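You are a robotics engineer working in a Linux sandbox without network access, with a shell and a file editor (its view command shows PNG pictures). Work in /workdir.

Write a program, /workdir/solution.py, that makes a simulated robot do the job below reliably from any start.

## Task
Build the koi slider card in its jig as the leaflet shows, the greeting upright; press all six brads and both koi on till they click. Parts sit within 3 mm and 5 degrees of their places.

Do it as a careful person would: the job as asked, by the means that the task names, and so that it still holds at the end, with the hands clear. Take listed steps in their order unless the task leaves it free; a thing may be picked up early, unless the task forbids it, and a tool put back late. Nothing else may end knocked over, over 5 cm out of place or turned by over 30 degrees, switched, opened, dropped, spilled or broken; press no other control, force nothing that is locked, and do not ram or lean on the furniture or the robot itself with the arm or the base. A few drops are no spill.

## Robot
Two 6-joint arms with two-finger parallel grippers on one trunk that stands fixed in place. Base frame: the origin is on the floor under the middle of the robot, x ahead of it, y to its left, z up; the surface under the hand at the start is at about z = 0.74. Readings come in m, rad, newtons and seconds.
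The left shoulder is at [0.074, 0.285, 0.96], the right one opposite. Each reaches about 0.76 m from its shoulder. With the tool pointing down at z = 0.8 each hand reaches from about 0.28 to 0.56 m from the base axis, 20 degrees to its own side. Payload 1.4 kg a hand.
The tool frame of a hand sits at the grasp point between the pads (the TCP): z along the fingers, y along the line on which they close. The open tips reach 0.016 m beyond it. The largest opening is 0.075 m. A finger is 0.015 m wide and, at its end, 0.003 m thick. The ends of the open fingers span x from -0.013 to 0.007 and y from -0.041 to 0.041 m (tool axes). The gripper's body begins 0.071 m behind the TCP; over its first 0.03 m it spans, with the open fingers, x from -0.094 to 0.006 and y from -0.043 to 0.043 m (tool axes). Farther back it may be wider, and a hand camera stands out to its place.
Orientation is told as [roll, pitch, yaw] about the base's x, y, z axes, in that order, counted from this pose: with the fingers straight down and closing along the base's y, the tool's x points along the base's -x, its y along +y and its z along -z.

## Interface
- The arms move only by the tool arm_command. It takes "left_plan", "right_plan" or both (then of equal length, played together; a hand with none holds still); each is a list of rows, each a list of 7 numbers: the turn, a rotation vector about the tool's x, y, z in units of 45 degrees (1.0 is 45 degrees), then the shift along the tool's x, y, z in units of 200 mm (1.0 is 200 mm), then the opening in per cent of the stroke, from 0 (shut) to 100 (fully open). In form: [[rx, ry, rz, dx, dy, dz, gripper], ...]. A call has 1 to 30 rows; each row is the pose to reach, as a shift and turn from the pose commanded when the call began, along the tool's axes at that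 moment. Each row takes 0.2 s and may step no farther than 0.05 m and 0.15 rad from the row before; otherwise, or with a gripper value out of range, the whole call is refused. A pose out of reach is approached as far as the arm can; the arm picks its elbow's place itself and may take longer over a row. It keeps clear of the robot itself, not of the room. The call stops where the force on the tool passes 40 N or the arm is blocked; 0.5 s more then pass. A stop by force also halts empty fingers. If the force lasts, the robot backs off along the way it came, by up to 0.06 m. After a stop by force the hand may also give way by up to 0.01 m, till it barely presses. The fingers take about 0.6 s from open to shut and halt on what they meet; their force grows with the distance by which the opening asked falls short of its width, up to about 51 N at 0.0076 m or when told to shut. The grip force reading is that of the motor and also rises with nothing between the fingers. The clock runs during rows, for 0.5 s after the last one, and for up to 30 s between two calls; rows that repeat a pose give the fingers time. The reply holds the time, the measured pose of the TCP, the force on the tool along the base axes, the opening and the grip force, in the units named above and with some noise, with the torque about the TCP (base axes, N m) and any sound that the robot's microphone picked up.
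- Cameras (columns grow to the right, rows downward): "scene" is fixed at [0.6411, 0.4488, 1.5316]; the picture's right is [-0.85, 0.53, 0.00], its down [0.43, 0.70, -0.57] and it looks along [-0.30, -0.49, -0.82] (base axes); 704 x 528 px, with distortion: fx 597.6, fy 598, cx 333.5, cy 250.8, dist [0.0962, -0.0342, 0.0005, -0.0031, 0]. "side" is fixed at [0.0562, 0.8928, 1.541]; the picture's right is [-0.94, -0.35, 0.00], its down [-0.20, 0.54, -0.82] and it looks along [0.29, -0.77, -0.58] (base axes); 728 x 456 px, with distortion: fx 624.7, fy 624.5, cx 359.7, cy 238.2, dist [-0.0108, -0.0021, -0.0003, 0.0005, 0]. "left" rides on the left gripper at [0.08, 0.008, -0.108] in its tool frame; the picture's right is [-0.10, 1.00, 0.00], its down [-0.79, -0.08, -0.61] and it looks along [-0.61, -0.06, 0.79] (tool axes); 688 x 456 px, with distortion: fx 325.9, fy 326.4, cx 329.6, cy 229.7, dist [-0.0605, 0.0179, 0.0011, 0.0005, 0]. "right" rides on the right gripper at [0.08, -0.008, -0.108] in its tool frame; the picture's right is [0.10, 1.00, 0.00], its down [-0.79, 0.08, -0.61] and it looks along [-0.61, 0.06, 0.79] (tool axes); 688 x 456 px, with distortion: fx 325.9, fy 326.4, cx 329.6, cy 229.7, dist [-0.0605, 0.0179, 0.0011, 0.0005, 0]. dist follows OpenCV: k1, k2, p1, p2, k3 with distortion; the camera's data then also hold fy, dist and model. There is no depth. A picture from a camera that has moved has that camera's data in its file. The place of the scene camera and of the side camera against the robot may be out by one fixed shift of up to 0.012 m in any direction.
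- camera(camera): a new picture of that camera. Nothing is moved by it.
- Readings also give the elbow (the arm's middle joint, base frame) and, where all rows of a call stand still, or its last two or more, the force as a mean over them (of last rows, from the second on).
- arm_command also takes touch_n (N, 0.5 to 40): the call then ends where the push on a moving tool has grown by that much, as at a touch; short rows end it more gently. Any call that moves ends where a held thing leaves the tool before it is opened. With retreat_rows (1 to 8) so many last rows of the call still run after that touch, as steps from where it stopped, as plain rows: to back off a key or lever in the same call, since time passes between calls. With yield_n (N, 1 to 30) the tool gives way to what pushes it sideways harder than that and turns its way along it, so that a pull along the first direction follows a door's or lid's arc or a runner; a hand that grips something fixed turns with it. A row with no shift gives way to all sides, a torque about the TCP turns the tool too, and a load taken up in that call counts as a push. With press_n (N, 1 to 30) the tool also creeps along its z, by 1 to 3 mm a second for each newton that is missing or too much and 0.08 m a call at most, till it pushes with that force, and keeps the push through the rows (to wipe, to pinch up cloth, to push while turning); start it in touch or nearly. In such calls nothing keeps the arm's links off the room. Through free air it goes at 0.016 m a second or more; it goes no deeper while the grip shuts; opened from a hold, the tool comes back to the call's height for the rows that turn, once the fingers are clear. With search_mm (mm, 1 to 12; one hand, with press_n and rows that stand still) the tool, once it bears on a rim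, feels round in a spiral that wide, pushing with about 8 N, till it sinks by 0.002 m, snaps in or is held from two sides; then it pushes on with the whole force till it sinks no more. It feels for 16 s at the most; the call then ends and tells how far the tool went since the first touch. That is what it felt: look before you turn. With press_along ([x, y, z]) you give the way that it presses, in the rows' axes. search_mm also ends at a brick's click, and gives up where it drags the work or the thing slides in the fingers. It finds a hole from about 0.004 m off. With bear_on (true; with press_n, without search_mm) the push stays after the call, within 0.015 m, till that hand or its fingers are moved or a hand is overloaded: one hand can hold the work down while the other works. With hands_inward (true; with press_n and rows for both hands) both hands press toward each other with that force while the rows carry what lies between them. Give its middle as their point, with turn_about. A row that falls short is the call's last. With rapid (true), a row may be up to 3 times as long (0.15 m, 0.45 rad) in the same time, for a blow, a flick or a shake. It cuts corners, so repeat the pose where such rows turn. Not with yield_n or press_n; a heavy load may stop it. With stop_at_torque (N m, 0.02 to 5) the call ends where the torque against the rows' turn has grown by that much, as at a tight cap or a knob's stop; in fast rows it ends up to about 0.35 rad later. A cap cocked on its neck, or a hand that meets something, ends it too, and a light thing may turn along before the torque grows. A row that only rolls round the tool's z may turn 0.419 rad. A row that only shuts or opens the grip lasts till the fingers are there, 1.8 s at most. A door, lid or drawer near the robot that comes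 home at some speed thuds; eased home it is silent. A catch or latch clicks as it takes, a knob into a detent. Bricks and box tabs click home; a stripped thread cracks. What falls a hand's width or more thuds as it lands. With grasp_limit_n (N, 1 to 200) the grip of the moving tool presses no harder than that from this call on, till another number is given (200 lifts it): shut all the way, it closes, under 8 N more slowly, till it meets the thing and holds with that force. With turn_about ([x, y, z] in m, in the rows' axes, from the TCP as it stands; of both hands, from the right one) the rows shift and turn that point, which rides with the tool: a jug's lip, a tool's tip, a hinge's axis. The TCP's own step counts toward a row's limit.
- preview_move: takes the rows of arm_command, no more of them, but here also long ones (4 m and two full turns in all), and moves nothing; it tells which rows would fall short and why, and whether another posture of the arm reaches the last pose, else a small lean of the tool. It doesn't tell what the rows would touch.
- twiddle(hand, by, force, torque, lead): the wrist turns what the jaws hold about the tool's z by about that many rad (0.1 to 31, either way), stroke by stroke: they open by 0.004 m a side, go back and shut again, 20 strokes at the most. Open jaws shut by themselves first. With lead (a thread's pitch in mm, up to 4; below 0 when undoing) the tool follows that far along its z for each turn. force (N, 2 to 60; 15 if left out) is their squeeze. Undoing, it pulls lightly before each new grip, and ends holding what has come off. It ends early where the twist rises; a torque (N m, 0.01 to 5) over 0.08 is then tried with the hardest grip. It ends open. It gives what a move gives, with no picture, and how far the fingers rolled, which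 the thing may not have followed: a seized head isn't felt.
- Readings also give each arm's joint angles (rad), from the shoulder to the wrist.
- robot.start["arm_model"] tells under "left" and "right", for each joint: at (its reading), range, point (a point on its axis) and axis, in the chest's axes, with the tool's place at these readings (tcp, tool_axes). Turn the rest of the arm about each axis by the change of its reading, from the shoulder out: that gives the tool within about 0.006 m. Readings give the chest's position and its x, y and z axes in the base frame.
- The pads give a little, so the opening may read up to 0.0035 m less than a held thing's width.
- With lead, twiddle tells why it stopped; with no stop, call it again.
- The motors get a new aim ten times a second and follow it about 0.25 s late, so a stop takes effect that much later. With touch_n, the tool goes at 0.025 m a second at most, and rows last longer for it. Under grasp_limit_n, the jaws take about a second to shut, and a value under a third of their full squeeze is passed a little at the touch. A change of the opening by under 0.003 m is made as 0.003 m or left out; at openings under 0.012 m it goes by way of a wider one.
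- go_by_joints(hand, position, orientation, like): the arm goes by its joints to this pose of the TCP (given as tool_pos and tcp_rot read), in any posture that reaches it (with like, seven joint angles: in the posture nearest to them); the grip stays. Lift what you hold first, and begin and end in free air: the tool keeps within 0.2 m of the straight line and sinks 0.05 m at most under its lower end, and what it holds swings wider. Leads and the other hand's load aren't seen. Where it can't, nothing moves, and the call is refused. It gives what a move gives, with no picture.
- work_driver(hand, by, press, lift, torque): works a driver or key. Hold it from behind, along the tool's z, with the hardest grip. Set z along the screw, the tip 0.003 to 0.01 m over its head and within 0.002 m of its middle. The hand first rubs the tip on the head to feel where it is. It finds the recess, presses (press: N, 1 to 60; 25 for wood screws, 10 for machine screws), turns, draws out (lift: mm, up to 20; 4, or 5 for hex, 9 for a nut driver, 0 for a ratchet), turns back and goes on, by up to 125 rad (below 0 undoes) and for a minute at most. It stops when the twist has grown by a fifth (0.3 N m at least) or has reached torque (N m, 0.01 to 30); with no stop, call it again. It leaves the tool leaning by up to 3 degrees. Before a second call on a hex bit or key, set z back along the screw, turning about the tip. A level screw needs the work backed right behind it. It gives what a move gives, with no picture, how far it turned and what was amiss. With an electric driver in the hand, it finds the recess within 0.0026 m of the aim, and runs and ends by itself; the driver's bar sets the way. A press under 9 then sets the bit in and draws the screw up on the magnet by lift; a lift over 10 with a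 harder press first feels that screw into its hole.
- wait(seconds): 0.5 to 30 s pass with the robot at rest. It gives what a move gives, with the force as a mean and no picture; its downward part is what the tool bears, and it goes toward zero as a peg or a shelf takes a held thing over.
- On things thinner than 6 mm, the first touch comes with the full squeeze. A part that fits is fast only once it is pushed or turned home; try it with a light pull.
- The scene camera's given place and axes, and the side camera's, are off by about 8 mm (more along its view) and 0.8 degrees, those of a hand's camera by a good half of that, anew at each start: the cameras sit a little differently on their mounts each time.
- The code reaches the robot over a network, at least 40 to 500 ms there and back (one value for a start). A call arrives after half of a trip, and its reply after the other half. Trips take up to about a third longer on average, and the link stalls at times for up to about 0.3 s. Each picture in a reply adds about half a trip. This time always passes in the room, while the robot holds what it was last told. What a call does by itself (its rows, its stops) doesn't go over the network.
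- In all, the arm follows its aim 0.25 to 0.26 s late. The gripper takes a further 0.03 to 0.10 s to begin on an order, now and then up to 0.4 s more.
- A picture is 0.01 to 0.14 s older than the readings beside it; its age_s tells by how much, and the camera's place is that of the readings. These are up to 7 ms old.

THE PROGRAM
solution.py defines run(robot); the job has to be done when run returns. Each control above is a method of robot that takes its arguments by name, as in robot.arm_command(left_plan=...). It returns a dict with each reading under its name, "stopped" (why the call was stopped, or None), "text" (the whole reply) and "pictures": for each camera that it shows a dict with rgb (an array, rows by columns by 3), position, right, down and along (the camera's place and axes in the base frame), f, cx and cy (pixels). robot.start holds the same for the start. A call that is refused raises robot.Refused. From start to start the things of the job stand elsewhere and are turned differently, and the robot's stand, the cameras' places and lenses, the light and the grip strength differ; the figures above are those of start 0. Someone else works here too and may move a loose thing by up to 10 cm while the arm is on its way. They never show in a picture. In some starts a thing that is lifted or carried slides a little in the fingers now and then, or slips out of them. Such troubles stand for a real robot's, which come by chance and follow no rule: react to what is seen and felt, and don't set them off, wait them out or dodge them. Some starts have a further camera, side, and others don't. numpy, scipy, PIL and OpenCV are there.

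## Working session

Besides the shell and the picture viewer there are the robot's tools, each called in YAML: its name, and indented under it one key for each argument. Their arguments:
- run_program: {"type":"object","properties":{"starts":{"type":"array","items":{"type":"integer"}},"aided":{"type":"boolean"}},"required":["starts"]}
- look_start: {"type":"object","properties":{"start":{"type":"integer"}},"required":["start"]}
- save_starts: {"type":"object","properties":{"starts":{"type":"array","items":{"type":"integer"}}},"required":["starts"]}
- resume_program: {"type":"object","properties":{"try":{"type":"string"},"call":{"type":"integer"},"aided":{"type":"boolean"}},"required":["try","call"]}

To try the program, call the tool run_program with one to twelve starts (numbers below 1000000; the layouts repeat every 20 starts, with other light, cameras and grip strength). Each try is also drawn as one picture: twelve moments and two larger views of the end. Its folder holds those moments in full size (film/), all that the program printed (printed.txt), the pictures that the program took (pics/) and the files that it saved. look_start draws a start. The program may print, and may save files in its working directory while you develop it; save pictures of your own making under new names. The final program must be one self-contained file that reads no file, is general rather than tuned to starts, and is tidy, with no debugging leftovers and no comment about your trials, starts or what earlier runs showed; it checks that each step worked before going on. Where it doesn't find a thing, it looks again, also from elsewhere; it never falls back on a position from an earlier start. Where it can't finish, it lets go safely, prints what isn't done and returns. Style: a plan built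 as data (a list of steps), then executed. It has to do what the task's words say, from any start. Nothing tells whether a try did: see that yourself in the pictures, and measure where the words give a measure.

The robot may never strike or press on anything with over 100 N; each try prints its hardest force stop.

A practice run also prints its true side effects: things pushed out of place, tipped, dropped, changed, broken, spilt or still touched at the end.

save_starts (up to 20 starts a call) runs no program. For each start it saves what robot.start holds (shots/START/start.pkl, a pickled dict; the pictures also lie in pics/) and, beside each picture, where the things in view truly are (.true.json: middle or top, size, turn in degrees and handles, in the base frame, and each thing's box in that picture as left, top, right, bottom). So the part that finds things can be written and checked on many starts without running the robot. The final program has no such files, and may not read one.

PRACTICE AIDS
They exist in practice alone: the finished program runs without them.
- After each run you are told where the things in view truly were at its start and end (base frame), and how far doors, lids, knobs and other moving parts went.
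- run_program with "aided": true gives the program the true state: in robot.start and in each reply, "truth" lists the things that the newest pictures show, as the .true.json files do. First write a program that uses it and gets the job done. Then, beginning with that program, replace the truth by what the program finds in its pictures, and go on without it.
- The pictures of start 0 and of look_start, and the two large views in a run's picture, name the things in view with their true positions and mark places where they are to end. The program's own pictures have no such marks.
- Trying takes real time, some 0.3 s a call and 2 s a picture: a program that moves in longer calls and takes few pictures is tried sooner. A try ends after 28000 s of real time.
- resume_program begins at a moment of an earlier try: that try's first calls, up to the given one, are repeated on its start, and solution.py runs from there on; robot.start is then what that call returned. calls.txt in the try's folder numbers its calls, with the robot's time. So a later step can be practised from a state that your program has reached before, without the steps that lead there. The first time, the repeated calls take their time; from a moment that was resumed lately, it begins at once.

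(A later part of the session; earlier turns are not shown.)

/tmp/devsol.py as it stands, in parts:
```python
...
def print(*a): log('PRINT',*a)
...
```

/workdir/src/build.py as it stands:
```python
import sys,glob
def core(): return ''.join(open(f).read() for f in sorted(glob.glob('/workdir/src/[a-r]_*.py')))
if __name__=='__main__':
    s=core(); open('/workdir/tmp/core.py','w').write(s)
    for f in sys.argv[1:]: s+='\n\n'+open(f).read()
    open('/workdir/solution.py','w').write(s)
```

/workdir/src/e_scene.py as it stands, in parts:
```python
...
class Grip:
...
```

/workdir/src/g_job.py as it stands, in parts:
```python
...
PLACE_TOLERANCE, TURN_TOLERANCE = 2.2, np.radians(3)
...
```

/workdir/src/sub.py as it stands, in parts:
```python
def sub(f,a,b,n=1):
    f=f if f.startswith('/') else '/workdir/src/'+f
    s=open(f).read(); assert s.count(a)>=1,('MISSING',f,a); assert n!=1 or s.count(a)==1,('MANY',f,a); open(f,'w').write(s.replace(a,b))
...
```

```bash
cd /workdir; cat src/f_plan.py; cat src/g_job.py; ls runs | tail -5
```

```text
# ---------------------------------------------------------------- choosing a move

CARRY_HEIGHT = 42
GAP_TO_PICK, GAP_TO_LEAVE, GREATEST_DROP = 8, 5, 5.5
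SPINS = np.array([frame(vector=(0, 0, spin)) for spin in np.radians(np.arange(0, 360, 15))])
# How far along the tool's z the middle of a part may lie while it is turned, and what that costs.
TURNING_DEPTHS = {13: 0, 15: 0.2}
# Points of the pads (x and z) and heights along a brad at which the two may meet, and what they cost.
PINCHES = {(0, 13): 0, (0, 14.5): 0.2, (5, 14.5): 0.3, (-5, 14.5): 0.3, (-6, 11): 0.4}
PINCH_HEIGHTS = {4.5: 0, 7: 0.2, 2: 0.3, 9: 0.9}
# Its holes let a long part go onto its pins tipped towards the robot, which lengthens the reach.
SLANT, SLANT_COST = frame(vector=(0, np.radians(-10), 0)), 3
# A long part is shoved with two fingers, so that it does not turn.
SHOVE_LENGTHS, SHOVE_OPENINGS = (70, 35), {False: 0, True: 58}


@dataclass(frozen=True)
class Righting:
    limit: float                 # the tilt beyond which a part has to be righted
    middle: tuple                # where it is gripped for that
    width: float
    slants: dict                 # tilts in degrees at which it may be let go, and the cost of the work then left


RIGHTINGS = {'brad': Righting(0.2, BRAD_MIDDLE, 14, {0: 0, 15: 0.1, 28: 0.4, 90: 4, 100: 4.3, 108: 4.8}),
             'slider': Righting(1, (0, 0, 1.5), 26, {0: 0, 20: 0.1, 40: 0.3, 55: 0.8, 129: 4})}


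@dataclass
class Move:
    arm: Arm
    part: Thing
    hold: np.ndarray             # the tool's pose in the part's frame
    width: float                 # between the pads
    seat: np.ndarray             # the part's pose at the end
    cost: float
    action: str = 'set down'     # to be gripped anew; or 'seat' it for good, or 'shove' it without a grip
    origin: np.ndarray = None    # the part's pose when it was gripped


def tilt_cost(lean, roll):
    return 0.4 * abs(lean) + 1.5 * np.maximum(lean, 0) ** 2 + 2.6 * abs(roll)


def tilts(lean_step, rolls):
    """Pairs of the tool's lean and roll, the most upright first."""
    pairs = itertools.product(np.arange(-40, 51, lean_step), np.union1d(rolls, np.negative(rolls)))
    return sorted(np.radians(list(pairs)), key=lambda pair: tilt_cost(*pair))


def level_holds(grip):
    """Yields the holds for a level part and their costs, tilt by tilt of the tool."""
    for lean, roll in tilts(10, (0, 6, 10, 14, 18)):
        found = []
        for yaw, offset, (rank, tip) in itertools.product(np.radians(grip.yaws), grip.offsets, enumerate(grip.tips)):
            pose = tool_pose((0, 0, 0), yaw, lean, roll)
            ends = put(pose, [[(x, s * grip.width / 2, PAD_END) for x in (-PAD_HALF, PAD_HALF)] for s in (-1, 1)])
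            corner = ends[:, ends[0, :, 2].argmin()]
            middle = (ends.mean((0, 1)) + corner.mean(0) * abs(lean)) / (1 + abs(lean))
            pose = moved(pose, (-middle[0], offset - middle[1], tip - corner[:, 2].max()))
            end = put(inv(pose), (0, 87 * np.sign(pose[1, 0]), 3))
            end_unseen = len(grip.offsets) > 1 and 80 - end[0] < 0.1 * (108 + end[2])
            found.append((pose, abs(offset) / 100 + rank + end_unseen + grip.cost + grip.roll_cost * abs(roll)))
        yield tilt_cost(lean, roll) + grip.cost, *map(np.array, zip(*found))


def turning_holds(middle):
    """Holds on a round part's middle, across its axis, from all round the closing line."""
    for depth, cost in TURNING_DEPTHS.items():
        holds = np.array([tool_pose(middle, np.pi / 2, lean) @ frame((0, 0, -depth))
                          for lean in np.radians(np.arange(0, 360, 5))])
        yield cost, holds, np.full(len(holds), cost)


def pinching_holds():
    """Yields holds with one point of the pads on the origin, tilt by tilt of the tool."""
    for lean, roll in tilts(5, (0, 5, 10, 15, 20)):
        holds = [tool_pose((0, 0, 0), 0, lean, roll) @ frame((-x, 0, -z)) for x, z in PINCHES]
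        yield tilt_cost(lean, roll), np.array(holds), np.array(list(PINCHES.values()))


def alike(name, poses):
    """These poses and, of a slider or a brad, all turns of them about its axis."""
    poses = np.reshape(poses, (-1, 1, 4, 4))
    return (poses @ SPINS if name in ('slider', 'brad') else poses).reshape(-1, 4, 4)


def aloft(tools, points, height=CARRY_HEIGHT):
    """The tool poses lifted till these points, in the tool's frame, are all that high."""
    tools = np.array(tools)
    tools[..., 2, 3] = height - (tools[..., 2, :3] @ points.T).min(-1)
    return tools


def posture_costs(arm, tools, usable):
    """What it costs the arm to take each of these tool poses and the pose above it."""
    costs = np.full(len(tools), np.inf)
    usable = usable & arm.may_reach(tools)
    if usable.any():
        tools = np.vstack([tools[usable], arm.kept_clear(aloft(tools[usable], OPEN_HAND))])
        angles, reached = arm.postures(tools)
        cramped = np.clip((10 - arm.leeway(tools)) / 25, 0, None)
        slack = np.minimum(angles - arm.limits[:, 0], arm.limits[:, 1] - angles).min(1)
        stretch = 2 * np.clip((Arm.EASY_BEND - angles[:, 2]) / 0.25, 0, None) ** 2
        cost = np.clip(0.25 - slack, 0, 1) + stretch + cramped + 0.05 * np.abs(angles[:, 5])
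        for failed in arm.failures:
            cost += 0.6 * (norm(gap(tools, failed) * (1, 1, 1, 50, 50, 50), axis=1) < 15)
        cost[~reached] = np.inf
        costs[usable] = cost.reshape(2, -1).max(0)
    return costs


def hand_cost(tools):
    return tilt_cost(np.arctan2(-tools[:, 2, 0], -tools[:, 2, 2]), np.arcsin(tools[:, 2, 1].clip(-1, 1))) / 2


def may_hold(arm, tools):
    return arm.may_reach(tools) & (abs(tools[:, 2, 1]) < 0.35)


def release_costs(arm, tools, relief, width, greatest_drop):
    """What it costs to let go at these tool poses, or as far above them as the fingers need."""
    points = np.vstack([hand_points(width + more) for more in (0, GAP_TO_LEAVE)])
    drop, possible = np.full(len(tools), np.inf), may_hold(arm, tools)
    drop[possible] = np.clip(0.5 - relief.room(tools[possible], points), 0, None)
    tools, usable = tools.copy(), drop <= greatest_drop
    tools[usable, 2, 3] += drop[usable]
    return posture_costs(arm, tools, usable) + drop / 10 + hand_cost(tools)


def grip_costs(arm, part, tools, reliefs, width):
    """What it costs to grip at these tool poses; it costs more where it is tight, askew or out of sight."""
    points = np.vstack([hand_points(width + more) for more in (0, GAP_TO_PICK)])
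    skew = abs(np.sin(2 * np.arccos((tools[:, :3, 1] @ part.pose[:3, 2]).clip(-1, 1)))) / 2
    usable, (close, wide) = may_hold(arm, tools) & (skew < 0.35), reliefs
    usable[usable] = close.room(tools[usable], points) > 0.4
    costs = posture_costs(arm, tools, usable)
    usable = costs < np.inf
    costs[usable] += 1.0 * (wide.room(tools[usable], points) < 0.4) + 1.5 * (wide.room(tools[usable], SIGHT) < 0)
    return 0.6 * costs + hand_cost(tools) + 2 * skew * (tilt(part.pose) > 0.2)


def choose_move(scene, starts, seats, holds, width, greatest_drop, seat_costs=0.0, least=np.inf):
    """The cheapest way for one arm to take a part from one of its poses in starts to one of the seats."""
    best = None
    ledge = scene.arms[0].ledge()
    around = {part: (Relief(scene.others(part), 1, part), Relief(scene.others(part) + [ledge], 4, part))
              for part in starts}
    at_seat = Relief([thing for thing in scene.things if thing not in starts or len(starts) > 1], 1)
    for floor, ways, way_costs in holds:
        if floor > least:
            break
        for arm in scene.arms:
            if not may_hold(arm, (seats[:, None] @ ways).reshape(-1, 4, 4)).any():
                continue
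            grips = [(part, grip) for part, poses in starts.items() for grip in poses[:, None] @ ways]
            picking = np.hstack([grip_costs(arm, part, (poses[:, None] @ ways).reshape(-1, 4, 4), around[part], width)
                                 for part, poses in starts.items()]).reshape(len(grips), -1)
            picking += way_costs + 0.1 * (arm is not scene.working)
            worthy = np.flatnonzero(picking.min(0) < least)
            if not len(worthy):
                continue
            releases = seats[:, None] @ ways[worthy]
            placing = release_costs(arm, releases.reshape(-1, 4, 4), at_seat, width, greatest_drop)
            placing = (placing.reshape(len(seats), -1).T + seat_costs).T
            costs = picking[:, worthy] + placing.min(0)
            i, j = np.unravel_index(costs.argmin(), costs.shape)
            if costs[i, j] < least:
                (part, grip), least = grips[i], costs[i, j]
                hold = inv(part.pose) @ grip[worthy[j]]
                best = Move(arm, part, hold, width, releases[placing[:, j].argmin(), j] @ inv(hold), least)
    return best


def carry(scene, parts, seats, greatest_drop, seat_costs=0.0, least=np.inf):
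    """The cheapest way to take one of these level parts to one of the seats."""
    name, best = parts[0].kind, None
    starts = {part: alike(name, part.pose) for part in parts}
    for grip in KINDS[name].grips:
        best = choose_move(scene, starts, alike(name, seats), level_holds(grip), grip.width, greatest_drop,
                           seat_costs, best.cost if best else least) or best
    return best


def free_places(scene, part):
    """Level poses at which the part can be set down: in the racks, or where the arms reach the board best."""
    kind, others = KINDS[part.kind], scene.others(part)
    corners = np.vstack([corners for corners, _ in part.solids])
    footprint = (np.linspace(0, 1, 25)[:, None, None] * corners).reshape(-1, 3)
    relief = Relief(others, 12 if kind.long else 22)
    places = [frame((x, y, 0)) for x in range(-175, 71, 35) for y in range(-315, 316, 35)]
    places = [place for place in places if relief.at(put(place, footprint)).max() <= 0]
    chosen = []
    for side in (-1, 1):
        handy = put(scene.arms[0].base, (390, 130 * side, TABLE_HEIGHT))
        places.sort(key=lambda place: norm(place[:3, 3] - handy))
        chosen, places = chosen + places[:2], places[2:]
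    relief = Relief(others, 12)
    for ((near, far), y), inward in itertools.product(RACKS, (20, 0)) if kind.long else ():
        racked = [frame((x, y - inward * np.sign(y), RAIL_TOP)) for x in np.arange(near + kind.width / 2, far - 30, 10)]
        chosen += [place for place in racked if relief.at(put(place, footprint)).max() <= RAIL_TOP + 0.5][:4:3]
    return chosen


def resting_place(scene, arm, origin):
    """Where the held part can be put down as it is gripped. A small part is not balanced on its stand again."""
    part = scene.held
    places = np.array([origin, *alike(part.kind, free_places(scene, part))])
    costs = release_costs(arm, places @ inv(scene.in_hand), Relief(scene.others(part), 1), arm.width, GREATEST_DROP)
    costs[0] += -0.5 if KINDS[part.kind].long else 2
    return places[costs.argmin()]


def righting_move(scene, part):
    """Stands a toppled part up, or lays it ready for that; if no grip allows either, moves it as it lies."""
    places, righting = free_places(scene, part), RIGHTINGS[part.kind]
    ends = [(frame(place[:3, 3], (0, 0, np.radians(yaw))) @ frame(vector=(np.radians(slant * sign), 0, 0)), cost)
            for place in places[::2] for sign in (-1, 1) for slant, cost in righting.slants.items()
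            for yaw in (range(0, 360, 30) if slant < 60 else (90, 270))]
    seats, costs = map(np.array, zip(*ends))
    seats[:, 2, 3] = -(seats[:, 2, :3] @ put(inv(part.pose), part.corners()).T).min(1)
    move = choose_move(scene, {part: alike(part.kind, part.pose)}, seats, turning_holds(righting.middle),
                       righting.width, GREATEST_DROP, costs)
    return move or shift(scene, [part], places)


def shift(scene, parts, places):
    """Takes one of the parts, as it lies, to one of the places. A brad is pinched wherever the pads get at it."""
    if parts[0].kind != 'brad':
        return carry(scene, parts, places, GREATEST_DROP)
    best = None
    for brad, (height, cost) in itertools.product(parts, PINCH_HEIGHTS.items()):
        point = put(brad.pose, (0, 0, height))
        seats = [raised(place, point[2] - brad.corners()[:, 2].min()) for place in places]
        best = choose_move(scene, {brad: alike('brad', frame(point))}, alike('brad', seats), pinching_holds(),
                           KINDS['brad'].width, GREATEST_DROP, cost, best.cost if best else np.inf) or best
    return best


def shoving_holds(long):
    """Tool poses with a point of the fingers' camera side on or just over the origin, and that side facing along -x."""
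    holds = []
    for lean, roll, depth in itertools.product(range(0, 50, 5), (0,) if long else range(-55, 56, 5), (6, 9, 12)):
        pose = tool_pose((0, 0, 0), 0, *np.radians((lean, roll))) @ frame((-PAD_HALF, 0, depth - PAD_END))
        holds += [frame((0, 0, lift), (0, 0, -np.arctan2(-pose[1, 0], -pose[0, 0]))) @ pose for lift in (0, 1, 2)]
    return np.array(holds)


def shove(scene, part):
    """The push along whatever bears it that brings a part, which no hand can grip, nearest to a shoulder."""
    long, corners, best = KINDS[part.kind].long, part.corners(), None
    middle, (bottom, top) = corners.mean(0), np.sort(corners[:, 2])[[0, -1]]
    footprint = middle + (np.linspace(0, 0.8, 25)[:, None, None] * (corners - middle)).reshape(-1, 3)
    ground, around = Relief(scene.others(part)), Relief(scene.others(part), 1, part)
    holds, points = shoving_holds(long), hand_points(SHOVE_OPENINGS[long])
    lanes = (frame(vector=(0, 0, gap(np.eye(4), part.pose)[5])) @ SPINS[::12]) if long else SPINS
    for arm, lane, length in itertools.product(scene.arms, lanes, SHOVE_LENGTHS):
        way = -lane[:3, 0]
        slides = np.outer(np.arange(0, length + 1, 7), way)
        gain = norm(middle - arm.shoulder) - norm(middle + slides[-1] - arm.shoulder)
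        if gain < 10 or abs(ground.at(footprint + slides[:, None]).max(1) - bottom).max() > 2.5:
            continue
        behind = middle + way * (((corners - middle) @ way).min() - 3)
        tools = moved(lane, (*behind[:2], min(top, bottom + 8))) @ holds
        usable = arm.may_reach(tools)
        for slide in slides:
            usable[usable] = around.room(frame(slide) @ tools[usable], points) > 0.5
        costs = posture_costs(arm, tools, usable) + hand_cost(tools) + tools[:, 2] @ (0, 0, PAD_END, 1) / 5 - gain / 10
        if costs.min() < (best.cost if best else np.inf):
            hold = inv(part.pose) @ tools[costs.argmin()]
            best = Move(arm, part, hold, SHOVE_OPENINGS[long], moved(part.pose, slides[-1]), costs.min(), 'shove')
    return best


def relay(scene, parts, stops, onward, stages):
    """The first move of a way that leads over so many stops at most; onward gives the best move on from some stops."""
    stops, goals = list(stops), []
    while stops and (last := onward(stops)):
        stops.remove(last.part)
< truncated lines 281-395 >
...if fit.support < 0.5 or norm(gap(before, part.pose) * (1, 1, 1, 0, 0, 60)) > 4:
            part.pose = before
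            self.forget(part)
            self.update(view)
            raise Trouble(f'the {part.kind} is not where it was')
        if part.kind == 'brad' and tilt(part.pose) < 0.2 and fit.seen >= 40 and view.shows_hole(part.pose):
            part.doubts += 2
            raise Trouble('the brad is on its head')

    def approach(self, move, opening):
        """Brings the fingers, so wide open, down beside the part."""
        arm, part = move.arm, move.part
        self.use(arm)
        self.lift(arm)
        arm.opening = STROKE
        arm.travel(self.clear_height(part.pose @ move.hold))
        self.confirm(arm, part, (12, 6, 3, 3))
        arm.opening = opening + 12
        arm.lower(raised(part.pose @ move.hold, 16), 8)
        self.confirm(arm, part, (6, 3, 3))
        arm.opening = opening
        if arm.lower(part.pose @ move.hold, 4) > (5 if part.kind == 'brad' else 2):
            raise Trouble(f'something is in the way beside the {part.kind}')

    def push_nearer(self, move):
        arm, part = move.arm, move.part
        self.approach(move, move.width)
        part.pose = move.seat
        self.forget(part)
        arm.sweep(move.seat @ move.hold)
        self.lift(arm)
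        self.find_lost()

    def pick(self, move):
        arm, part = move.arm, move.part
        self.approach(move, move.width + GAP_TO_PICK)
        arm.grip(0, grasp_limit_n=GRIP_FORCE)
        if not -5.5 < arm.width - move.width < 2:
            raise Trouble(f'the grip on the {part.kind} failed')
        self.take(move)

    def take(self, move):
        """Finds how the part lies in the fingers, which have centred it between them."""
        arm, part = move.arm, move.part
        view, move.origin, closing = self.watch(arm), part.pose, arm.heading[:, 1]
        aside = closing @ (put(arm.tool, PADS) - put(part.pose @ move.hold, PADS))
        part.pose = moved(part.pose, aside * closing + (0, 0, GRIP_RISE))
        self.fit_part(view, part, arm.across(GRIPPED), (8, 5, 3, 3))
        self.held, self.in_hand = part, inv(arm.tool) @ part.pose

    def holds(self, arm):
        return arm.width > 0.6 * KINDS[self.held.kind].width

    def check_held(self, arm):
        """Finds how the part lies in the fingers: it may have slid along them or swung between them."""
        part = self.held
        if not self.holds(arm):
            raise Trouble(f'the {part.kind} slipped out')
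        view, pads = self.watch(arm), arm.tool @ frame(PADS)
        start = part.pose
        fit = self.fit_part(view, part, arm.across(STEADY), (5, 3, 3))
        needed = max(0.6, fit.support + 0.3)
        swings = np.radians((0, 5, -5, 10, -10, 15, -15, 20, -20) if KINDS[part.kind].turns else (0,))
        for swing in swings if fit.support < 0.48 else ():
            part.pose = pads @ frame(vector=(0, swing, 0)) @ inv(pads) @ start
            slid = self.fit_part(view, part, arm.across(SLID), (14, 7, 3, 3))
            if slid.support > needed and slid.seen > 0.6 * fit.seen:
                fit, needed = slid, slid.support + 0.1
        part.pose = fit.pose
        self.in_hand = inv(arm.tool) @ part.pose

    # Placing

    def carry_to(self, arm, seat):
        if arm.tool[2, 3] + 12 < self.clear_height(arm.tool)[2, 3]:
            arm.move(raised(arm.tool, 12), pace=4)
        self.lift(arm)
        arm.travel(self.clear_height(seat @ inv(self.in_hand)))

    def hover(self, arm, seat, height):
        """Brings the held part this high over the seat; gives the tool's pose there and the drop the fingers need."""
        self.check_held(arm)
        arm.lower(raised(seat, height) @ inv(self.in_hand), 5)
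        self.check_held(arm)
        goal, leaving = seat @ inv(self.in_hand), hand_points(arm.width + 1 + GAP_TO_LEAVE)
        return goal, max(0.5, 0.5 - self.around(self.held, 1, HEADROOM).room(goal[None], leaving)[0])

    def let_go(self, arm):
        """Opens the fingers as wide as there is room for, and lifts them off."""
        around, least = self.around(self.held, 2, 2 * HEADROOM), arm.width + 1 + GAP_TO_LEAVE
        wider = itertools.takewhile(lambda opening: around.room(arm.tool[None], hand_points(opening))[0] > 0,
                                    least + np.arange(4, 0.6 * arm.width + 1, 4))
        arm.grip(min(max([least, *wider]), STROKE))
        self.held = None
        self.lift(arm)
        arm.grip(STROKE)

    def set_down(self, arm, place):
        part = self.held
        self.carry_to(arm, place)
        goal, drop = self.hover(arm, place, 14)
        arm.lower(raised(goal, drop), 3)
        self.let_go(arm)
        part.pose, part.outlines, part.doubts = place, [], part.doubts * (abs(place[2, 2]) > 0.98)
        if part.kind == 'slider' and tilt(place) > 0.2:
            self.forget(part)
            self.find_lost()

    def insert(self, arm, seat, click):
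        """Brings the held part over its seat and down onto its pins or post."""
        entry = {'slider': 6, 'koi': 16}.get(self.held.kind, PIN_TOP) - seat[2, 3]
        self.carry_to(arm, seat)
        for along, across in FEELERS:
            goal, drop = self.hover(arm, moved(seat, arm.heading @ (along, across, 0)), entry + 10)
            drop *= not click
            if arm.lower(raised(goal, drop), 2.2, guided=entry - drop) < max(entry / 2 - drop, 1):
                return
            arm.move(raised(goal, entry + 18), pace=4)
        raise Trouble(f'the {self.held.kind} does not go on')

    def press_on(self, move, step):
        """Sets the held part on its pin or post and presses harder and harder till the click is heard."""
        arm, part = move.arm, move.part
        arm.clicked, part.doubts = False, part.doubts + 1
        try:
            self.insert(arm, move.seat, click=True)
            arm.grip(0, grasp_limit_n=200)
            for force in PRESS_FORCES:
                if not arm.clicked:
                    arm.press(put(arm.tool, self.in_hand[:3, 3]), force)
            arm.relax()
            if not arm.clicked:
                raise Trouble(f'the {part.kind} does not click')
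        finally:
            if arm.clicked:
                self.count_built(part, move.seat)
        if part.kind == 'koi':
            self.centre(arm, frame(step.seat))
        self.let_go(arm)

    def centre(self, arm, seat):
        """Slides and turns the gripped koi, which is fast on its slider, to its place in the lane."""
        koi = self.held
        for _ in range(5):
            view, miss = self.watch(arm), gap(seat, koi.pose)
            koi.pose = moved(seat, miss * (1, 1, 0, 0, 0, 1))
            self.fit_part(view, koi, IN_LANE, (8, 4, 3, 3))
            self.in_hand, miss = inv(arm.tool) @ koi.pose, gap(koi.pose, seat) * (1, 1, 0, 0, 0, 1)
            if norm(miss[:2]) < 0.5 * PLACE_TOLERANCE and abs(miss[5]) < 0.5 * TURN_TOLERANCE:
                break
            goal = moved(koi.pose, miss) @ inv(self.in_hand)
            arm.glide(moved(arm.command, gap(arm.reading, arm.aim(goal))), 1, still=2)
        arm.relax()

    def sits(self, arm, part, seat):
        """Whether a picture shows the released part at its seat. Pins leave a part either there or far off."""
        pinned, part.pose = part.kind != 'slider', seat
        fit = self.fit_part(self.watch(arm), part, RESTING, (4, 3) if pinned else (10, 5, 3, 3))
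        if pinned or fit.seen < 10:
            part.pose = seat
        if fit.seen >= 10 and fit.support < 0.45:
            self.forget(part)
            return False
        return norm(gap(seat, part.pose)[:2]) < PLACE_TOLERANCE

    def lay(self, move, step):
        self.insert(move.arm, move.seat, click=False)
        self.let_go(move.arm)
        if not self.sits(move.arm, move.part, frame(step.seat)):
            raise Trouble(f'the {step.kind} does not sit right')
        self.count_built(move.part, move.part.pose)

    def count_built(self, part, pose):
        part.pose = pose
        self.loose.remove(part)
        self.built.append(part)

    # Steps

    def count_fallen(self, step):
        """Counts a part as built that was lost from sight or from the hand and has been found at the step's seat."""
        seat = frame(step.seat)
        for part in self.loose if step.action == 'lay' else ():
            if part.kind == step.kind and norm(gap(seat, part.pose) * (1, 1, 1, 0, 0, 50)) < PLACE_TOLERANCE:
                return self.count_built(part, seat)

    def in_lane(self, kind, step):
        return min((part for part in self.built if part.kind == kind),
                   key=lambda part: abs(part.pose[0, 3] - step.seat[0]))

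    def locate(self, part, step):
        """Finds, from up to three sides, where along the step's lane a slider or its koi is; tells whether it did."""
        start, found = part.pose, []
        lane = frame((*step.seat[:2], step.seat[2] if part.kind == 'koi' else CARD_TOP))
        spins = np.radians((0, -12, 12, -24, 24) if part.kind == 'koi' else (0,))
        for view in self.views_of(put(start, (0, 0, 10))):
            fits = []
            for y, spin in itertools.product(np.arange(-20, 21, 5), spins):
                part.pose = moved(lane, (0, y, 0, 0, 0, spin))
                fits.append(self.fit_part(view, part, IN_LANE, (5, 3, 3)))
            fit, part.pose = max(fits, key=lambda fit: fit.worth), start
            if fit.seen >= 10 and fit.support > 0.55:
                found.append(gap(lane, fit.pose) * (1, 1, 0, 0, 0, 1))
        if found:
            part.pose = moved(lane, np.median(found, 0))
        return bool(found)

    def seat_for(self, step):
        """Where the step's part belongs; for a koi that is over its slider, wherever that is in its lane."""
        if step.kind != 'koi':
            return frame(step.seat)
        slider = self.in_lane('slider', step)
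        self.locate(slider, step)
        return frame((*slider.pose[:2, 3], step.seat[2]))

    def choose(self, step):
        """The next move for this step; it looks for the part again if none is known that can be moved.

        A part that lies astray on the card is in the way of the others, and is taken first.
        """
        def best():
            parts = [part for part in self.loose if part.kind == step.kind]
            for part in parts:
                if part.kind == 'brad' and part.doubts > 1 and tilt(part.pose) < 0.2:
                    part.pose = part.pose @ OVERTURN
            astray = [[part] for part in parts if all(abs(part.pose[:2, 3]) < CARD_HALF)]
            return next(filter(None, (next_move(self, some, seat) for some in astray + [parts] if some)), None)
        seat = self.seat_for(step)
        move = best()
        if not move:
            self.survey(step.kind)
            move = best()
        if move and step.kind == 'brad' and len(move.part.outlines) < 3:
            self.look_around(put(move.part.pose, BRAD_MIDDLE))
            move = best()
        return move

    def forget(self, part):
        self.loose = [thing for thing in self.loose if thing is not part]
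        self.lost = part.pose

    def find_lost(self):
        if self.lost is not None:
            place, self.lost = self.lost[:3, 3] * (1, 1, 0), None
            self.look_around(place)

    def recover(self, move):
        """Frees the hand after a failure, and looks where a part may have got to.

        A part that is fast is only let go: lifting it would lift the card.
        """
        arm, loose = move.arm, self.held in self.loose
        arm.failures.append((move.seat if self.held else move.part.pose) @ move.hold)
        if loose and self.holds(arm):
            move.seat = resting_place(self, arm, move.origin)
            self.set_down(arm, move.seat)
        else:
            if loose:
                self.follow_hand(arm)
                self.forget(self.held)
            self.let_go(arm)
        self.find_lost()

    def make(self, move, step):
        if move.action == 'shove':
            return self.push_nearer(move)
        self.pick(move)
        if move.action == 'set down':
            self.set_down(move.arm, move.seat)
        elif step.action == 'press':
            self.press_on(move, step)
        else:
            self.lay(move, step)

    def mount(self, step):
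        """Works at a step till its part sits; tells whether it does."""
        failed, searches, before = None, 0, len(self.built)
        for _ in range(ATTEMPTS):
            try:
                if failed:
                    self.recover(failed)
                    failed = None
                    self.count_fallen(step)
                if len(self.built) > before or searches == SEARCHES:
                    break
                failed = move = self.choose(step)
                if move:
                    self.make(move, step)
                failed, searches = None, searches + (not move)
            except Trouble as trouble:
                print(f'{step}: {trouble}')
        return len(self.built) > before

    def straighten(self, step):
        """Grips a mounted koi again for as long as the pictures show it off its place; tells whether it sits."""
        koi, seat, aim = self.in_lane('koi', step), frame(step.seat), None
        for _ in range(STRAIGHTENINGS):
            try:
                if not self.locate(koi, step):
                    raise Trouble('the koi is not in sight')
                miss = gap(seat, koi.pose)
                if norm(miss[:2]) < PLACE_TOLERANCE and abs(miss[5]) < TURN_TOLERANCE:
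                    return True
                move = carry(self, [koi], [seat], 0)
                if not move:
                    break
                self.pick(move)
                aim = seat if aim is None else moved(aim, (0, -0.7 * miss[1], 0))
                self.centre(move.arm, aim)
            except Trouble as trouble:
                print(f'{step}: {trouble}')
            self.let_go(self.working)
        return False

    def do(self, step):
        return self.straighten(step) if step.action == 'straighten' else self.mount(step)

    def withdraw(self):
        """Lets go of what is still held, as low as can be, and clears the hands."""
        arm = self.working
        if self.held:
            room = Relief(self.others(self.held), 2).room(np.eye(4)[None], self.held.corners())[0]
            arm.lower(raised(arm.tool, 1 - room), 3)
            self.let_go(arm)
        if arm:
            self.park(arm)


def run(robot):
    job, left = Job(robot), list(PLAN)
    try:
        job.find_board()
        job.survey()
        while left and job.do(left[0]):
            left.pop(0)
    except Trouble as trouble:
        print(trouble)
    for _ in range(2):
        with suppress(Trouble):
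            job.withdraw()
            break
    for step in left:
        print(f'not done: {step}')
064_start351
064_start353
064_start356
064_start357
064_start358
```

```bash
cd /workdir; cat src/b_shapes.py; ls runs/064* | head -30; ls tmp | head -100
```

```text
# ---------------------------------------------------------------- shapes
# A shape is a list of convex solids, each a pair of its corners and its colour.

# The table and what shows through a hole may have any colour.
COLOURS = dict(any=(130, 137, 133), wood=(190, 165, 110), white=(226, 231, 214),
               blue=(68, 110, 179), teal=(59, 177, 175), mint=(150, 215, 172),
               amber=(248, 194, 120), black=(46, 49, 47), green=(76, 148, 65),
               orange=(222, 112, 45), peach=(225, 190, 135), shade=(125, 115, 90),
               brass=(150, 110, 31), gold=(150, 110, 30), finger=(52, 53, 49))
TABLE_HEIGHT, TABLE_END = 740, -570          # a wall stands just beyond its right end
BOARD_X, BOARD_Y, BOARD_THICK = (-210, 100), (-360, 360), 9
CARD_HALF, CARD_TOP, RAIL_TOP, PIN_TOP, BRAD_TOP = np.array([69, 92]), 3, 10, 19, 11.5
LEAFLET_FOOT, LEAFLET_SLOPE = 132, 0.45
ROWS = dict(far=44, middle=0, near=-44)
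LANES = dict(far=22, near=-22)
PIN_Y = dict(left=74, right=-74)
WORD_GAPS = (33, 4, -18.3)       # along the banner's y, in "GO WITH THE FLOW"
RACKS = (((-41, 89), -245), ((-195, 90), 245))


def prism(outline, low, high):
    return np.array([(x, y, z) for z in (low, high) for x, y in outline], float)


def block(xs, ys, low, high):
    return prism(list(itertools.product(xs, ys)), low, high)


def ring(radius, x=0, y=0):
    angle = np.arange(24) * np.pi / 12
    return np.c_[x + radius * np.cos(angle), y + radius * np.sin(angle)]


def lathe(profile, x=0, y=0):
    return np.vstack([np.c_[ring(radius, x, y), np.full(24, z)] for radius, z in profile])


def punched(solids, top):
    return solids + [(lathe([(2.4, top + 0.01)], 0, y), 'any') for y in PIN_Y.values()]


def band(colour, near, far):
    ends = [(block((-21, 21), (24.5 * s, 89 * s), 0, 3), colour) for s in (-1, 1)]
    return punched(ends + [(block((near, far), (-25, 25), 0, 3), colour)], 3)


def banner():
    halves = [[(0, -83.5), (10 * s, -87), (10 * s, 87), (0, 83.5)] for s in (-1, 1)]
    return punched([(prism(half, 0, 3), 'white') for half in halves], 3)


def koi():
    """Its origin is under the middle of its socket; its head points along -y."""
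    body = np.array([(0.8, -22.2), (3.8, -20), (5.6, -17), (6.7, -13), (6.9, -8), (6.3, -3), (5.1, 3), (3.5, 9),
                     (1.2, 18.2), (-1.9, 18.2), (-3.8, 14), (-5.1, 9), (-6, 3), (-5.9, -3), (-5.4, -8),
                     (-4.5, -13), (-3.2, -17), (-1.7, -20)])
    solids = [(prism(body, 9, 9.01), 'orange'), (prism(body * 1.03, 6, 9), 'peach'),
              (lathe([(7.5, 0), (7.5, 5.9)]), 'shade'),
              (prism(ring(1) * (3.1, 3.7) + (1.3, -7.5), 9, 9.02), 'white'),
              (prism(ring(1) * (2.5, 3.2) + (-1.1, 4.5), 9, 9.02), 'white')]
    for s in (-1, 1):
        tail = [(0, 16), (2.8 * s, 16.3), (7 * s, 22), (8.9 * s, 28.7), (0, 25.3)]
        fin = [(6 * s, -2), (11.8 * s, -0.8), (10.7 * s, -8), (6 * s, -10.5)]
        solids += [(prism(tail, 6, 8.9), 'peach'), (prism(fin, 6, 8.9), 'peach')]
    return solids


def card():
    top = CARD_TOP
    solids = [(block(*np.outer(CARD_HALF, (-1, 1)), 0, top), 'white')]
    for x, colour in zip(ROWS.values(), ('mint', 'teal', 'blue')):
        solids.append((block((x - 12, x + 12), (-88, 88), top, top + 0.01), colour))
    for x in LANES.values():
        solids.append((prism(np.vstack([ring(8, x, 23), ring(8, x, -23)]), top, top + 0.01), 'amber'))
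    return solids


def jig():
    """The board with all that is fixed on it."""
    solids = [(block(BOARD_X, BOARD_Y, -BOARD_THICK, 0), 'wood')] + card()
    for s, t in itertools.product((-1, 1), repeat=2):
        solids += [(block((50 * s, 79 * s), (92.5 * t, 101 * t), 0, 7), 'wood'),
                   (block((69.5 * s, 79 * s), (71 * t, 101 * t), 0, 7), 'wood'),
                   (block((14 * s, 30 * s), (34.5 * t, 41 * t), CARD_TOP, 6.9), 'white')]
    for (xs, y), side in itertools.product(RACKS, (-45, 45)):
        solids.append((block(xs, (y + side - 4, y + side + 4), 0, RAIL_TOP), 'wood'))
    for x, y in itertools.product((-90, -160), (-190, -290)):
        solids.append((lathe([(11, 0), (11, 8)], x, y), 'wood'))
    for x, y in itertools.product(ROWS.values(), PIN_Y.values()):
        for low, high in ((CARD_TOP, 6.9), (6.9, 9.9), (9.9, 12.9)):
            solids.append((lathe([(2, low), (2, high)], x, y), 'brass'))
        solids.append((lathe([(2, 12.9), (2, 16), (0.6, PIN_TOP)], x, y), 'brass'))
    return solids


SHAPES = {
    'strip': punched([(block((-8, 8), (-85, 85), 0, 4), 'black')], 4),
    'mint band': band('mint', -15.3, 21),
    'teal band': band('teal', -15.3, 15.3),
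    'blue band': band('blue', -21, 15.3),
    'banner': banner(),
    'lily pad': [(lathe([(16.8, 0), (16.8, 3)]), 'green'), (lathe([(2.5, 3.01)]), 'any')],
    'slider': [(lathe([(13, 0), (13, 3)]), 'white'), (lathe([(5, 3), (5, 6.9)]), 'white'),
               (lathe([(5, 6.9), (5, 13)]), 'white')],
    'brad': [(lathe([(7, 0), (7, 7.8), (6, 9.8), (3.5, 11.1), (1, BRAD_TOP)]), 'gold')],
    'koi': koi(),
}

STROKE = 75
# Cuts through a finger in the tool's frame: z; x of the camera's side and of the flank;
# y of the outer face and of the flank's inner edge, both counted from the pad.
FINGER = np.array([(16, 5.4, -3.7, 2, 0), (15.06, 7.06, -5.43, 2.52, 0), (0.9, 6.77, -17.72, 5.24, 0),
                   (-11.45, 6.96, -28.85, 7.31, 0.77), (-28.8, 7.25, -42.4, 14.21, 1.4),
                   (-49, 7.22, -66, 22.74, 2), (-66, 9, -93, 28, 2.5)])
PAD_HALF, PAD_THICK, PAD_END = 7.5, 3, 16.5          # a square block within the rounded fingertip
BODY = [(block((-94, 8), (-45, 45), -100, -66), 'finger')]
CAMERA_CASE = ((63, -95), (80, -95), (97, -95), (104, -104), (111, -113), (77, -140))     # x and z of its outline
# Points on the camera's line of sight to the fingertips.
SIGHT = np.linspace((80, 0, -108), (24, 0, -24), 20)
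# The plate on which both arms stand, in the robot's frame; it overhangs the table.
LEDGE_FRONT, LEDGE_Z = 165, (785, 860)
LEDGE = [(block((0, LEDGE_FRONT), (-440, 440), *LEDGE_Z), 'finger')]


def fingers(opening):
    cuts = [[(near, 0, z), (near, outer, z), (flank, max(outer, inner), z), (flank, inner, z)]
            for z, near, flank, outer, inner in FINGER]
    return [((np.array(a + b) + (0, opening / 2, 0)) * (1, s, 1), 'finger')
            for a, b in zip(cuts, cuts[1:]) for s in (-1, 1)]


def hand_points(opening):
    """Points all over the fingers, the gripper's body and its camera, in the tool's frame."""
    levels = np.r_[PAD_END, 13:-12:-3, -16:-67:-10]
    flanks, outers = (np.interp(-levels, -FINGER[:, 0], FINGER[:, i]) for i in (2, 3))
    points = [(x, s * (opening / 2 + y), z) for z, flank, outer in zip(levels, flanks, outers)
              for x in np.linspace(PAD_HALF, min(flank, -PAD_HALF), 6)
              for y in (0, max(outer, PAD_THICK)) for s in (-1, 1)]
    points += itertools.product(np.linspace(-114, 10, 6), (-45, 0, 45), (-68, -100))
    points += [(x, y, z) for x, z in CAMERA_CASE for y in range(-30, 31, 10)]
    return np.array(points, float)


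OPEN_HAND = hand_points(STROKE)
HAND_AND_WRIST = np.vstack([OPEN_HAND, prism(ring(60, -44), -260, -130)])


@dataclass(eq=False)
class Thing:
    kind: str
    solids: list
    pose: np.ndarray
    seen: int = 0                                    # how many edge points its last measure rested on
    outlines: list = field(default_factory=list)     # of a brad, since it was last moved
    doubts: int = 0                                  # signs that a brad, which looks upright, is on its head

    def corners(self):
        return put(self.pose, np.vstack([corners for corners, _ in self.solids]))

    def layer(self, corners):
        """The height by which one of its solids is drawn over others; a slight tilt does not reorder them."""
        up = (0, 0, 1) if self.pose[2, 2] > 0.9 else self.pose[2, :3]
        return self.pose[2, 3] + (corners @ up).max()


class Relief:
    """How high things stand over each mm of the table, widened by a margin.

    The leaflet's ends are not known, but a part that lies beyond its foot shows a narrow bay of free table.
    """
    CORNER = np.array([-450, -600])

    def __init__(self, things, margin=0, part=None):
        self.cells, self.feet = np.full((1200, 800), -BOARD_THICK, np.float32), np.full(1200, LEAFLET_FOOT)
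        if part:
            x, y, _ = part.corners().T
            bay = abs(np.arange(1200) + self.CORNER[1] - y.mean()) < np.ptp(y) / 2 + 28
            self.feet[bay] = max(LEAFLET_FOOT, x.max() + 10)
        solids = [put(thing.pose, corners) for thing in things for corners, _ in thing.solids]
        for corners in sorted(solids, key=lambda corners: corners[:, 2].max()):
            flat = ((corners[:, :2] - self.CORNER) * 16).astype(np.int32)
            cv2.fillConvexPoly(self.cells, cv2.convexHull(flat), corners[:, 2].max(), shift=4)
        self.cells = cv2.dilate(self.cells, cv2.getStructuringElement(cv2.MORPH_ELLIPSE, (2 * margin + 1,) * 2))

    def index(self, points):
        index = np.clip(np.rint(points[..., :2] - self.CORNER).astype(int), 0, (799, 1199))
        return index[..., 1], index[..., 0]

    def at(self, points):
        return self.cells[self.index(points)]

    def settle(self, pose, points):
        """How a level part with these points on its underside would come to rest: its middle as low as can be."""
        lifts = self.at(put(pose, points)) - points[:, 2]
        bounds = [(None, None), (-0.6, 0.6), (-0.6, 0.6)]
        height, x, y = linprog((1, 0, 0), -np.insert(points[:, :2], 0, 1, 1), -lifts, bounds=bounds).x
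        return raised(pose, height - pose[2, 3]) @ frame(vector=np.arctan((y, -x, 0)))

    def room(self, poses, points):
        """How far these points clear everything at each pose, the leaning leaflet included."""
        points = np.einsum('nij,kj->nki', poses[:, :3, :3], points) + poses[:, None, :3, 3]
        rows, columns = self.index(points)
        leaflet = (points[..., 0] - self.feet[rows]) / LEAFLET_SLOPE - BOARD_THICK
        return (points[..., 2] - np.maximum(self.cells[rows, columns], leaflet)).min(1)


def underside(solids):
    """Points all over the lower faces of a shape, a little inside its outline."""
    grid = np.array(list(itertools.product(range(-20, 21, 2), range(-88, 89, 2), [0])), float)
    grid[:, 2] = -Relief([Thing('mirrored', solids, np.diag([0.9, 0.9, -1, 1]))]).at(grid)
    return grid[grid[:, 2] < BOARD_THICK - 1]


UNDERSIDES = {name: underside(solids) for name, solids in SHAPES.items()}
runs/064_start340:
calls.txt
film
film.png
pics
printed.txt
solution.py

runs/064_start341:
calls.txt
film
film.png
pics
printed.txt
solution.py

runs/064_start343:
calls.txt
film
film.png
pics
printed.txt
solution.py

runs/064_start344:
calls.txt
film
film.png
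pics
printed.txt
all_scene.png
ba.py
ba14.pkl
ban.py
ban2.py
base.py
bases.py
blk.pkl
blk.py
blk2.py
blk3.py
blk4.py
blob.py
brief.sh
bs.py
cal.py
cal2.py
core.py
ct1.py
dev.py
e1.py
e2.py
e3.py
e4.py
e_lily.py
e_wall.py
elb.py
ends063.png
explore.py
far.py
far2.py
far3.py
fb.py
fing.py
found_0.pkl
found_1.pkl
found_10.pkl
found_11.pkl
found_12.pkl
found_13.pkl
found_14.pkl
found_15.pkl
found_16.pkl
found_17.pkl
found_18.pkl
found_19.pkl
found_2.pkl
found_3.pkl
found_4.pkl
found_5.pkl
found_6.pkl
found_7.pkl
found_8.pkl
found_9.pkl
g1.txt
g2.txt
gb.py
gb2.py
gb3.py
gb_046_start249.pkl
gb_047_start252.pkl
gb_047_start254.pkl
gb_047_start255.pkl
gb_047_start256.pkl
gb_047_start258.pkl
gb_047_start259.pkl
gb_047_start263.pkl
gb_047_start266.pkl
gb_047_start269.pkl
gb_047_start270.pkl
geo.py
geo2.py
grips
gtest.py
gv.py
gview.py
hl.py
ink.py
ins.py
jk.py
jl.py
jl2.py
kin.py
l331.txt
l333.txt
lf.py
lf2.py
lg.sh
lilies.png
lily1.py
lily2.py
lily3.py
lily4.py
lily5.py
lily6.py
looks.py
looks_020_start0.pkl
looks_020_start2.pkl
m1.png
m2.png
```

```bash
cd /workdir; grep -n "Grip(" src/*.py; sed -n 1,75p src/g_job.py; grep -n "koi" src/[a-f]*.py; cat src/sub.py
```

```text
src/e_scene.py:33:BESIDE_NOTCH = [Grip(42, offsets=(-29, 29, -45, 45, -60, 60))]
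src/e_scene.py:35:FLATS_OR_CORNERS = [Grip(33, yaws=tuple(range(90, 450, 36))), Grip(33, yaws=tuple(range(0, 360, 36)), cost=0.3)]
src/e_scene.py:37:    'strip': Kind(3, np.pi, RACKED, [Grip(16, offsets=ALONG)], 9),
src/e_scene.py:41:    'banner': Kind(1, np.pi, RACKED, [Grip(20, offsets=ALONG)], 4),
src/e_scene.py:43:    'koi': Kind(2, 2 * np.pi, (8,) + LOW, [Grip(50, (3,), (3,), (0, 180)), Grip(23.6, (5,), (-2.5,), cost=1)]),
src/e_scene.py:44:    'slider': Kind(2, 0, LOW, [Grip(10, (6.5,), roll_cost=4)]),
src/e_scene.py:45:    'brad': Kind(6, 0, LOW, [Grip(14, (2.2, 3.3, 4.4))]),

# ---------------------------------------------------------------- the job

@dataclass(frozen=True)
class Step:
    action: str                  # 'lay', 'press' till it clicks, or 'straighten' what is already on
    kind: str
    where: str
    seat: tuple

    def __str__(self):
        return f'{self.action} {self.kind} {self.where}'


def pin(row, end, height):
    return ROWS[row], PIN_Y[end], height


PLAN = (
    [Step('lay', 'strip', f'on the {row} pins', (x, 0, CARD_TOP)) for row, x in ROWS.items()]
    + [Step('lay', 'slider', f'in the {lane} lane', (x, 0, CARD_TOP)) for lane, x in LANES.items()]
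    + [Step('lay', f'{colour} band', f'on the {row} strip', (ROWS[row], 0, 7))
       for colour, row in (('mint', 'far'), ('teal', 'middle'), ('blue', 'near'))]
    + [Step('lay', 'lily pad', f'on the far {end} pin', pin('far', end, 10)) for end in PIN_Y]
    + [Step('lay', 'banner', 'on the near pins', (ROWS['near'], 0, 10))]
    + [Step('press', 'brad', f'on the {row} {end} pin', pin(row, end, 10 if row == 'middle' else 13))
       for row in ROWS for end in PIN_Y]
    + [Step(action, 'koi', f'on the {lane} slider', (x, 0, 10.5))
       for action in ('press', 'straighten') for lane, x in LANES.items()]
)
ATTEMPTS, SEARCHES, STRAIGHTENINGS = 18, 2, 5
GRIP_FORCE, PRESS_FORCES = 30, (16, 21, 26, 30)
# Shifts, along the fingers' width and their closing line, with which a part is tried on its pins.
FEELERS = ((0, 0), (0, 0), (1.4, 0), (-1.4, 0), (0, 1.4), (0, -1.4), (2.8, 0), (-2.8, 0), (4.2, 0), (-4.2, 0))
# How a part may differ from what is known of it: at rest, in a lane, once gripped, in the fingers, and after
# sliding in them. The last three count along the fingers' width, their closing line and the vertical.
RESTING = spread(1.2, 1.2, 0.6, 0.002, 0.002, 0.05)
IN_LANE = spread(1.2, 4, 0.2, 0.002, 0.002, 0.05)
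GRIPPED = spread(0.8, 1, 1, 0.004, 0.004, 0.03)
STEADY = spread(0.5, 0.5, 0.7, 0.004, 0.004, 0.01)
SLID = spread(1.2, 0.5, 2.5, 0.004, 0.04, 0.015)
PADS = (0, 0, 13)            # where they hold a part, in the tool's frame
GRIP_RISE = 1.0              # the squeeze lifts a part by about so much
HEADROOM = 1.2               # left between the fingers and a band
PLACE_TOLERANCE, TURN_TOLERANCE = 2.2, np.radians(3)


class Job(Scene):

    def clear_height(self, tool):
        points = OPEN_HAND
        if self.held:
            corners = put(self.in_hand @ inv(self.held.pose), self.held.corners())
            points = np.vstack([hand_points(self.working.width), corners])
        return aloft(tool, points)

    def lift(self, arm):
        self.rise(arm, self.clear_height(arm.tool)[2, 3])

    def watch(self, arm):
        view = self.look(arm, [part for part in self.loose if part.seen or part.outlines])
        if view is None:
            raise Trouble('the board is not in sight')
        return view

    # Picking

    def confirm(self, arm, part, reaches):
        """Measures the part that is to be gripped anew; it must still be where it was.

        A hidden part, or a brad whose outline is unclear, is left to the grip to confirm.
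        """
        view, before = self.watch(arm), part.pose
        fit = self.fit_part(view, part, RESTING, reaches)
        if fit.seen >= 25 and fit.support < 0.6 and KINDS[part.kind].turns:
src/a_geo.py:1:"""Builds the koi slider card in its jig.
src/b_shapes.py:53:def koi():
src/b_shapes.py:107:    'koi': koi(),
src/c_view.py:210:        explained = np.array([False] + [thing.kind in ('brad', 'koi') for _, _, thing in drawn])[numbers]
src/e_scene.py:43:    'koi': Kind(2, 2 * np.pi, (8,) + LOW, [Grip(50, (3,), (3,), (0, 180)), Grip(23.6, (5,), (-2.5,), cost=1)]),
def sub(f,a,b,n=1):
    f=f if f.startswith('/') else '/workdir/src/'+f
    s=open(f).read(); assert s.count(a)>=1,('MISSING',f,a); assert n!=1 or s.count(a)==1,('MANY',f,a); open(f,'w').write(s.replace(a,b))
def between(f,a,b,new):
    f=f if f.startswith('/') else '/workdir/src/'+f
    s=open(f).read(); i=s.index(a); j=s.index(b,i) if b else len(s); open(f,'w').write(s[:i]+new+s[j:])
```

```bash
cd /workdir; cp -r src tmp/src_bak8; cd src; cat > ../tmp/e_koi.py <<'EOF'
from sub import *
sub('b_shapes.py','''[(0.8, -22.2), (3.8, -20), (5.6, -17), (6.7, -13), (6.9, -8), (6.3, -3), (5.1, 3), (3.5, 9),
                     (1.2, 18.2), (-1.9, 18.2), (-3.8, 14), (-5.1, 9), (-6, 3), (-5.9, -3), (-5.4, -8),
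                     (-4.5, -13), (-3.2, -17), (-1.7, -20)])''','''[(0.8, -22.9), (3.8, -20.7), (5.6, -17.7), (6.7, -13.7), (6.9, -8.7), (6.3, -3.7), (5.1, 2.3),
                     (3.5, 8.3), (1.2, 17.5), (-1.9, 17.5), (-3.8, 13.3), (-5.1, 8.3), (-6, 2.3), (-5.9, -3.7),
                     (-5.4, -8.7), (-4.5, -13.7), (-3.2, -17.7), (-1.7, -20.7)])''')
sub('b_shapes.py','(1.3, -7.5)','(1.3, -8.2)')
sub('b_shapes.py','(-1.1, 4.5)','(-1.1, 3.8)')
sub('b_shapes.py','[(0, 16), (2.8 * s, 16.3), (7 * s, 22), (8.9 * s, 28.7), (0, 25.3)]','[(0, 15.3), (2.8 * s, 15.6), (7 * s, 21.3), (8.9 * s, 28), (0, 24.6)]')
sub('b_shapes.py','[(6 * s, -2), (11.8 * s, -0.8), (10.7 * s, -8), (6 * s, -10.5)]','[(6 * s, -2.7), (11.8 * s, -1.5), (10.7 * s, -8.7), (6 * s, -11.2)]')
sub('e_scene.py','[Grip(50, (3,), (3,), (0, 180)), Grip(23.6, (5,), (-2.5,), cost=1)]','[Grip(50, (3,), (2.3,), (0, 180)), Grip(23.6, (5,), (-3.2,), cost=1)]')
sub('g_job.py','PLACE_TOLERANCE, TURN_TOLERANCE = 2.2,','PLACE_TOLERANCE, TURN_TOLERANCE = 2.0,')
EOF
PYTHONPATH=. python3 ../tmp/e_koi.py && python3 build.py; cd ..; diff tmp/sol_064.py solution.py; awk 'length>120' solution.py; sed -n 8,32p src/e_scene.py; python3 -c "import solution; print('ok')"
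```

```text
117,119c117,119
<     body = np.array([(0.8, -22.2), (3.8, -20), (5.6, -17), (6.7, -13), (6.9, -8), (6.3, -3), (5.1, 3), (3.5, 9),
<                      (1.2, 18.2), (-1.9, 18.2), (-3.8, 14), (-5.1, 9), (-6, 3), (-5.9, -3), (-5.4, -8),
<                      (-4.5, -13), (-3.2, -17), (-1.7, -20)])
---
>     body = np.array([(0.8, -22.9), (3.8, -20.7), (5.6, -17.7), (6.7, -13.7), (6.9, -8.7), (6.3, -3.7), (5.1, 2.3),
>                      (3.5, 8.3), (1.2, 17.5), (-1.9, 17.5), (-3.8, 13.3), (-5.1, 8.3), (-6, 2.3), (-5.9, -3.7),
>                      (-5.4, -8.7), (-4.5, -13.7), (-3.2, -17.7), (-1.7, -20.7)])
122,123c122,123
<               (prism(ring(1) * (3.1, 3.7) + (1.3, -7.5), 9, 9.02), 'white'),
<               (prism(ring(1) * (2.5, 3.2) + (-1.1, 4.5), 9, 9.02), 'white')]
---
>               (prism(ring(1) * (3.1, 3.7) + (1.3, -8.2), 9, 9.02), 'white'),
>               (prism(ring(1) * (2.5, 3.2) + (-1.1, 3.8), 9, 9.02), 'white')]
125,126c125,126
<         tail = [(0, 16), (2.8 * s, 16.3), (7 * s, 22), (8.9 * s, 28.7), (0, 25.3)]
<         fin = [(6 * s, -2), (11.8 * s, -0.8), (10.7 * s, -8), (6 * s, -10.5)]
---
>         tail = [(0, 15.3), (2.8 * s, 15.6), (7 * s, 21.3), (8.9 * s, 28), (0, 24.6)]
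>         fin = [(6 * s, -2.7), (11.8 * s, -1.5), (10.7 * s, -8.7), (6 * s, -11.2)]
964c964
<     'koi': Kind(2, 2 * np.pi, (8,) + LOW, [Grip(50, (3,), (3,), (0, 180)), Grip(23.6, (5,), (-2.5,), cost=1)]),
---
>     'koi': Kind(2, 2 * np.pi, (8,) + LOW, [Grip(50, (3,), (2.3,), (0, 180)), Grip(23.6, (5,), (-3.2,), cost=1)]),
1635c1635
< PLACE_TOLERANCE, TURN_TOLERANCE = 2.2, np.radians(3)
---
> PLACE_TOLERANCE, TURN_TOLERANCE = 2.0, np.radians(3)
    offsets: tuple = (0,)        # where along the part's length their middle may be
    yaws: tuple = (90, 270)      # of the tool, in degrees
    cost: float = 0.0
    roll_cost: float = 0.0       # for a part that the pads of a rolled tool would cock


@dataclass(frozen=True)
class Kind:
    count: int
    turns: float                 # the turn after which it looks the same; 0 if round
    heights: tuple               # at which it may lie
    grips: list
    drop: float = 0.0            # how far over its seat it may be let go

    @property
    def width(self):
        return min(grip.width for grip in self.grips)

    @property
    def long(self):
        return len(self.grips[0].offsets) > 1


LOW, RACKED = (0, -BOARD_THICK), (RAIL_TOP, 0, -BOARD_THICK)
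ALONG = (0, -22, 22, -32, 32, -45, 45, -60, 60)
ok
```

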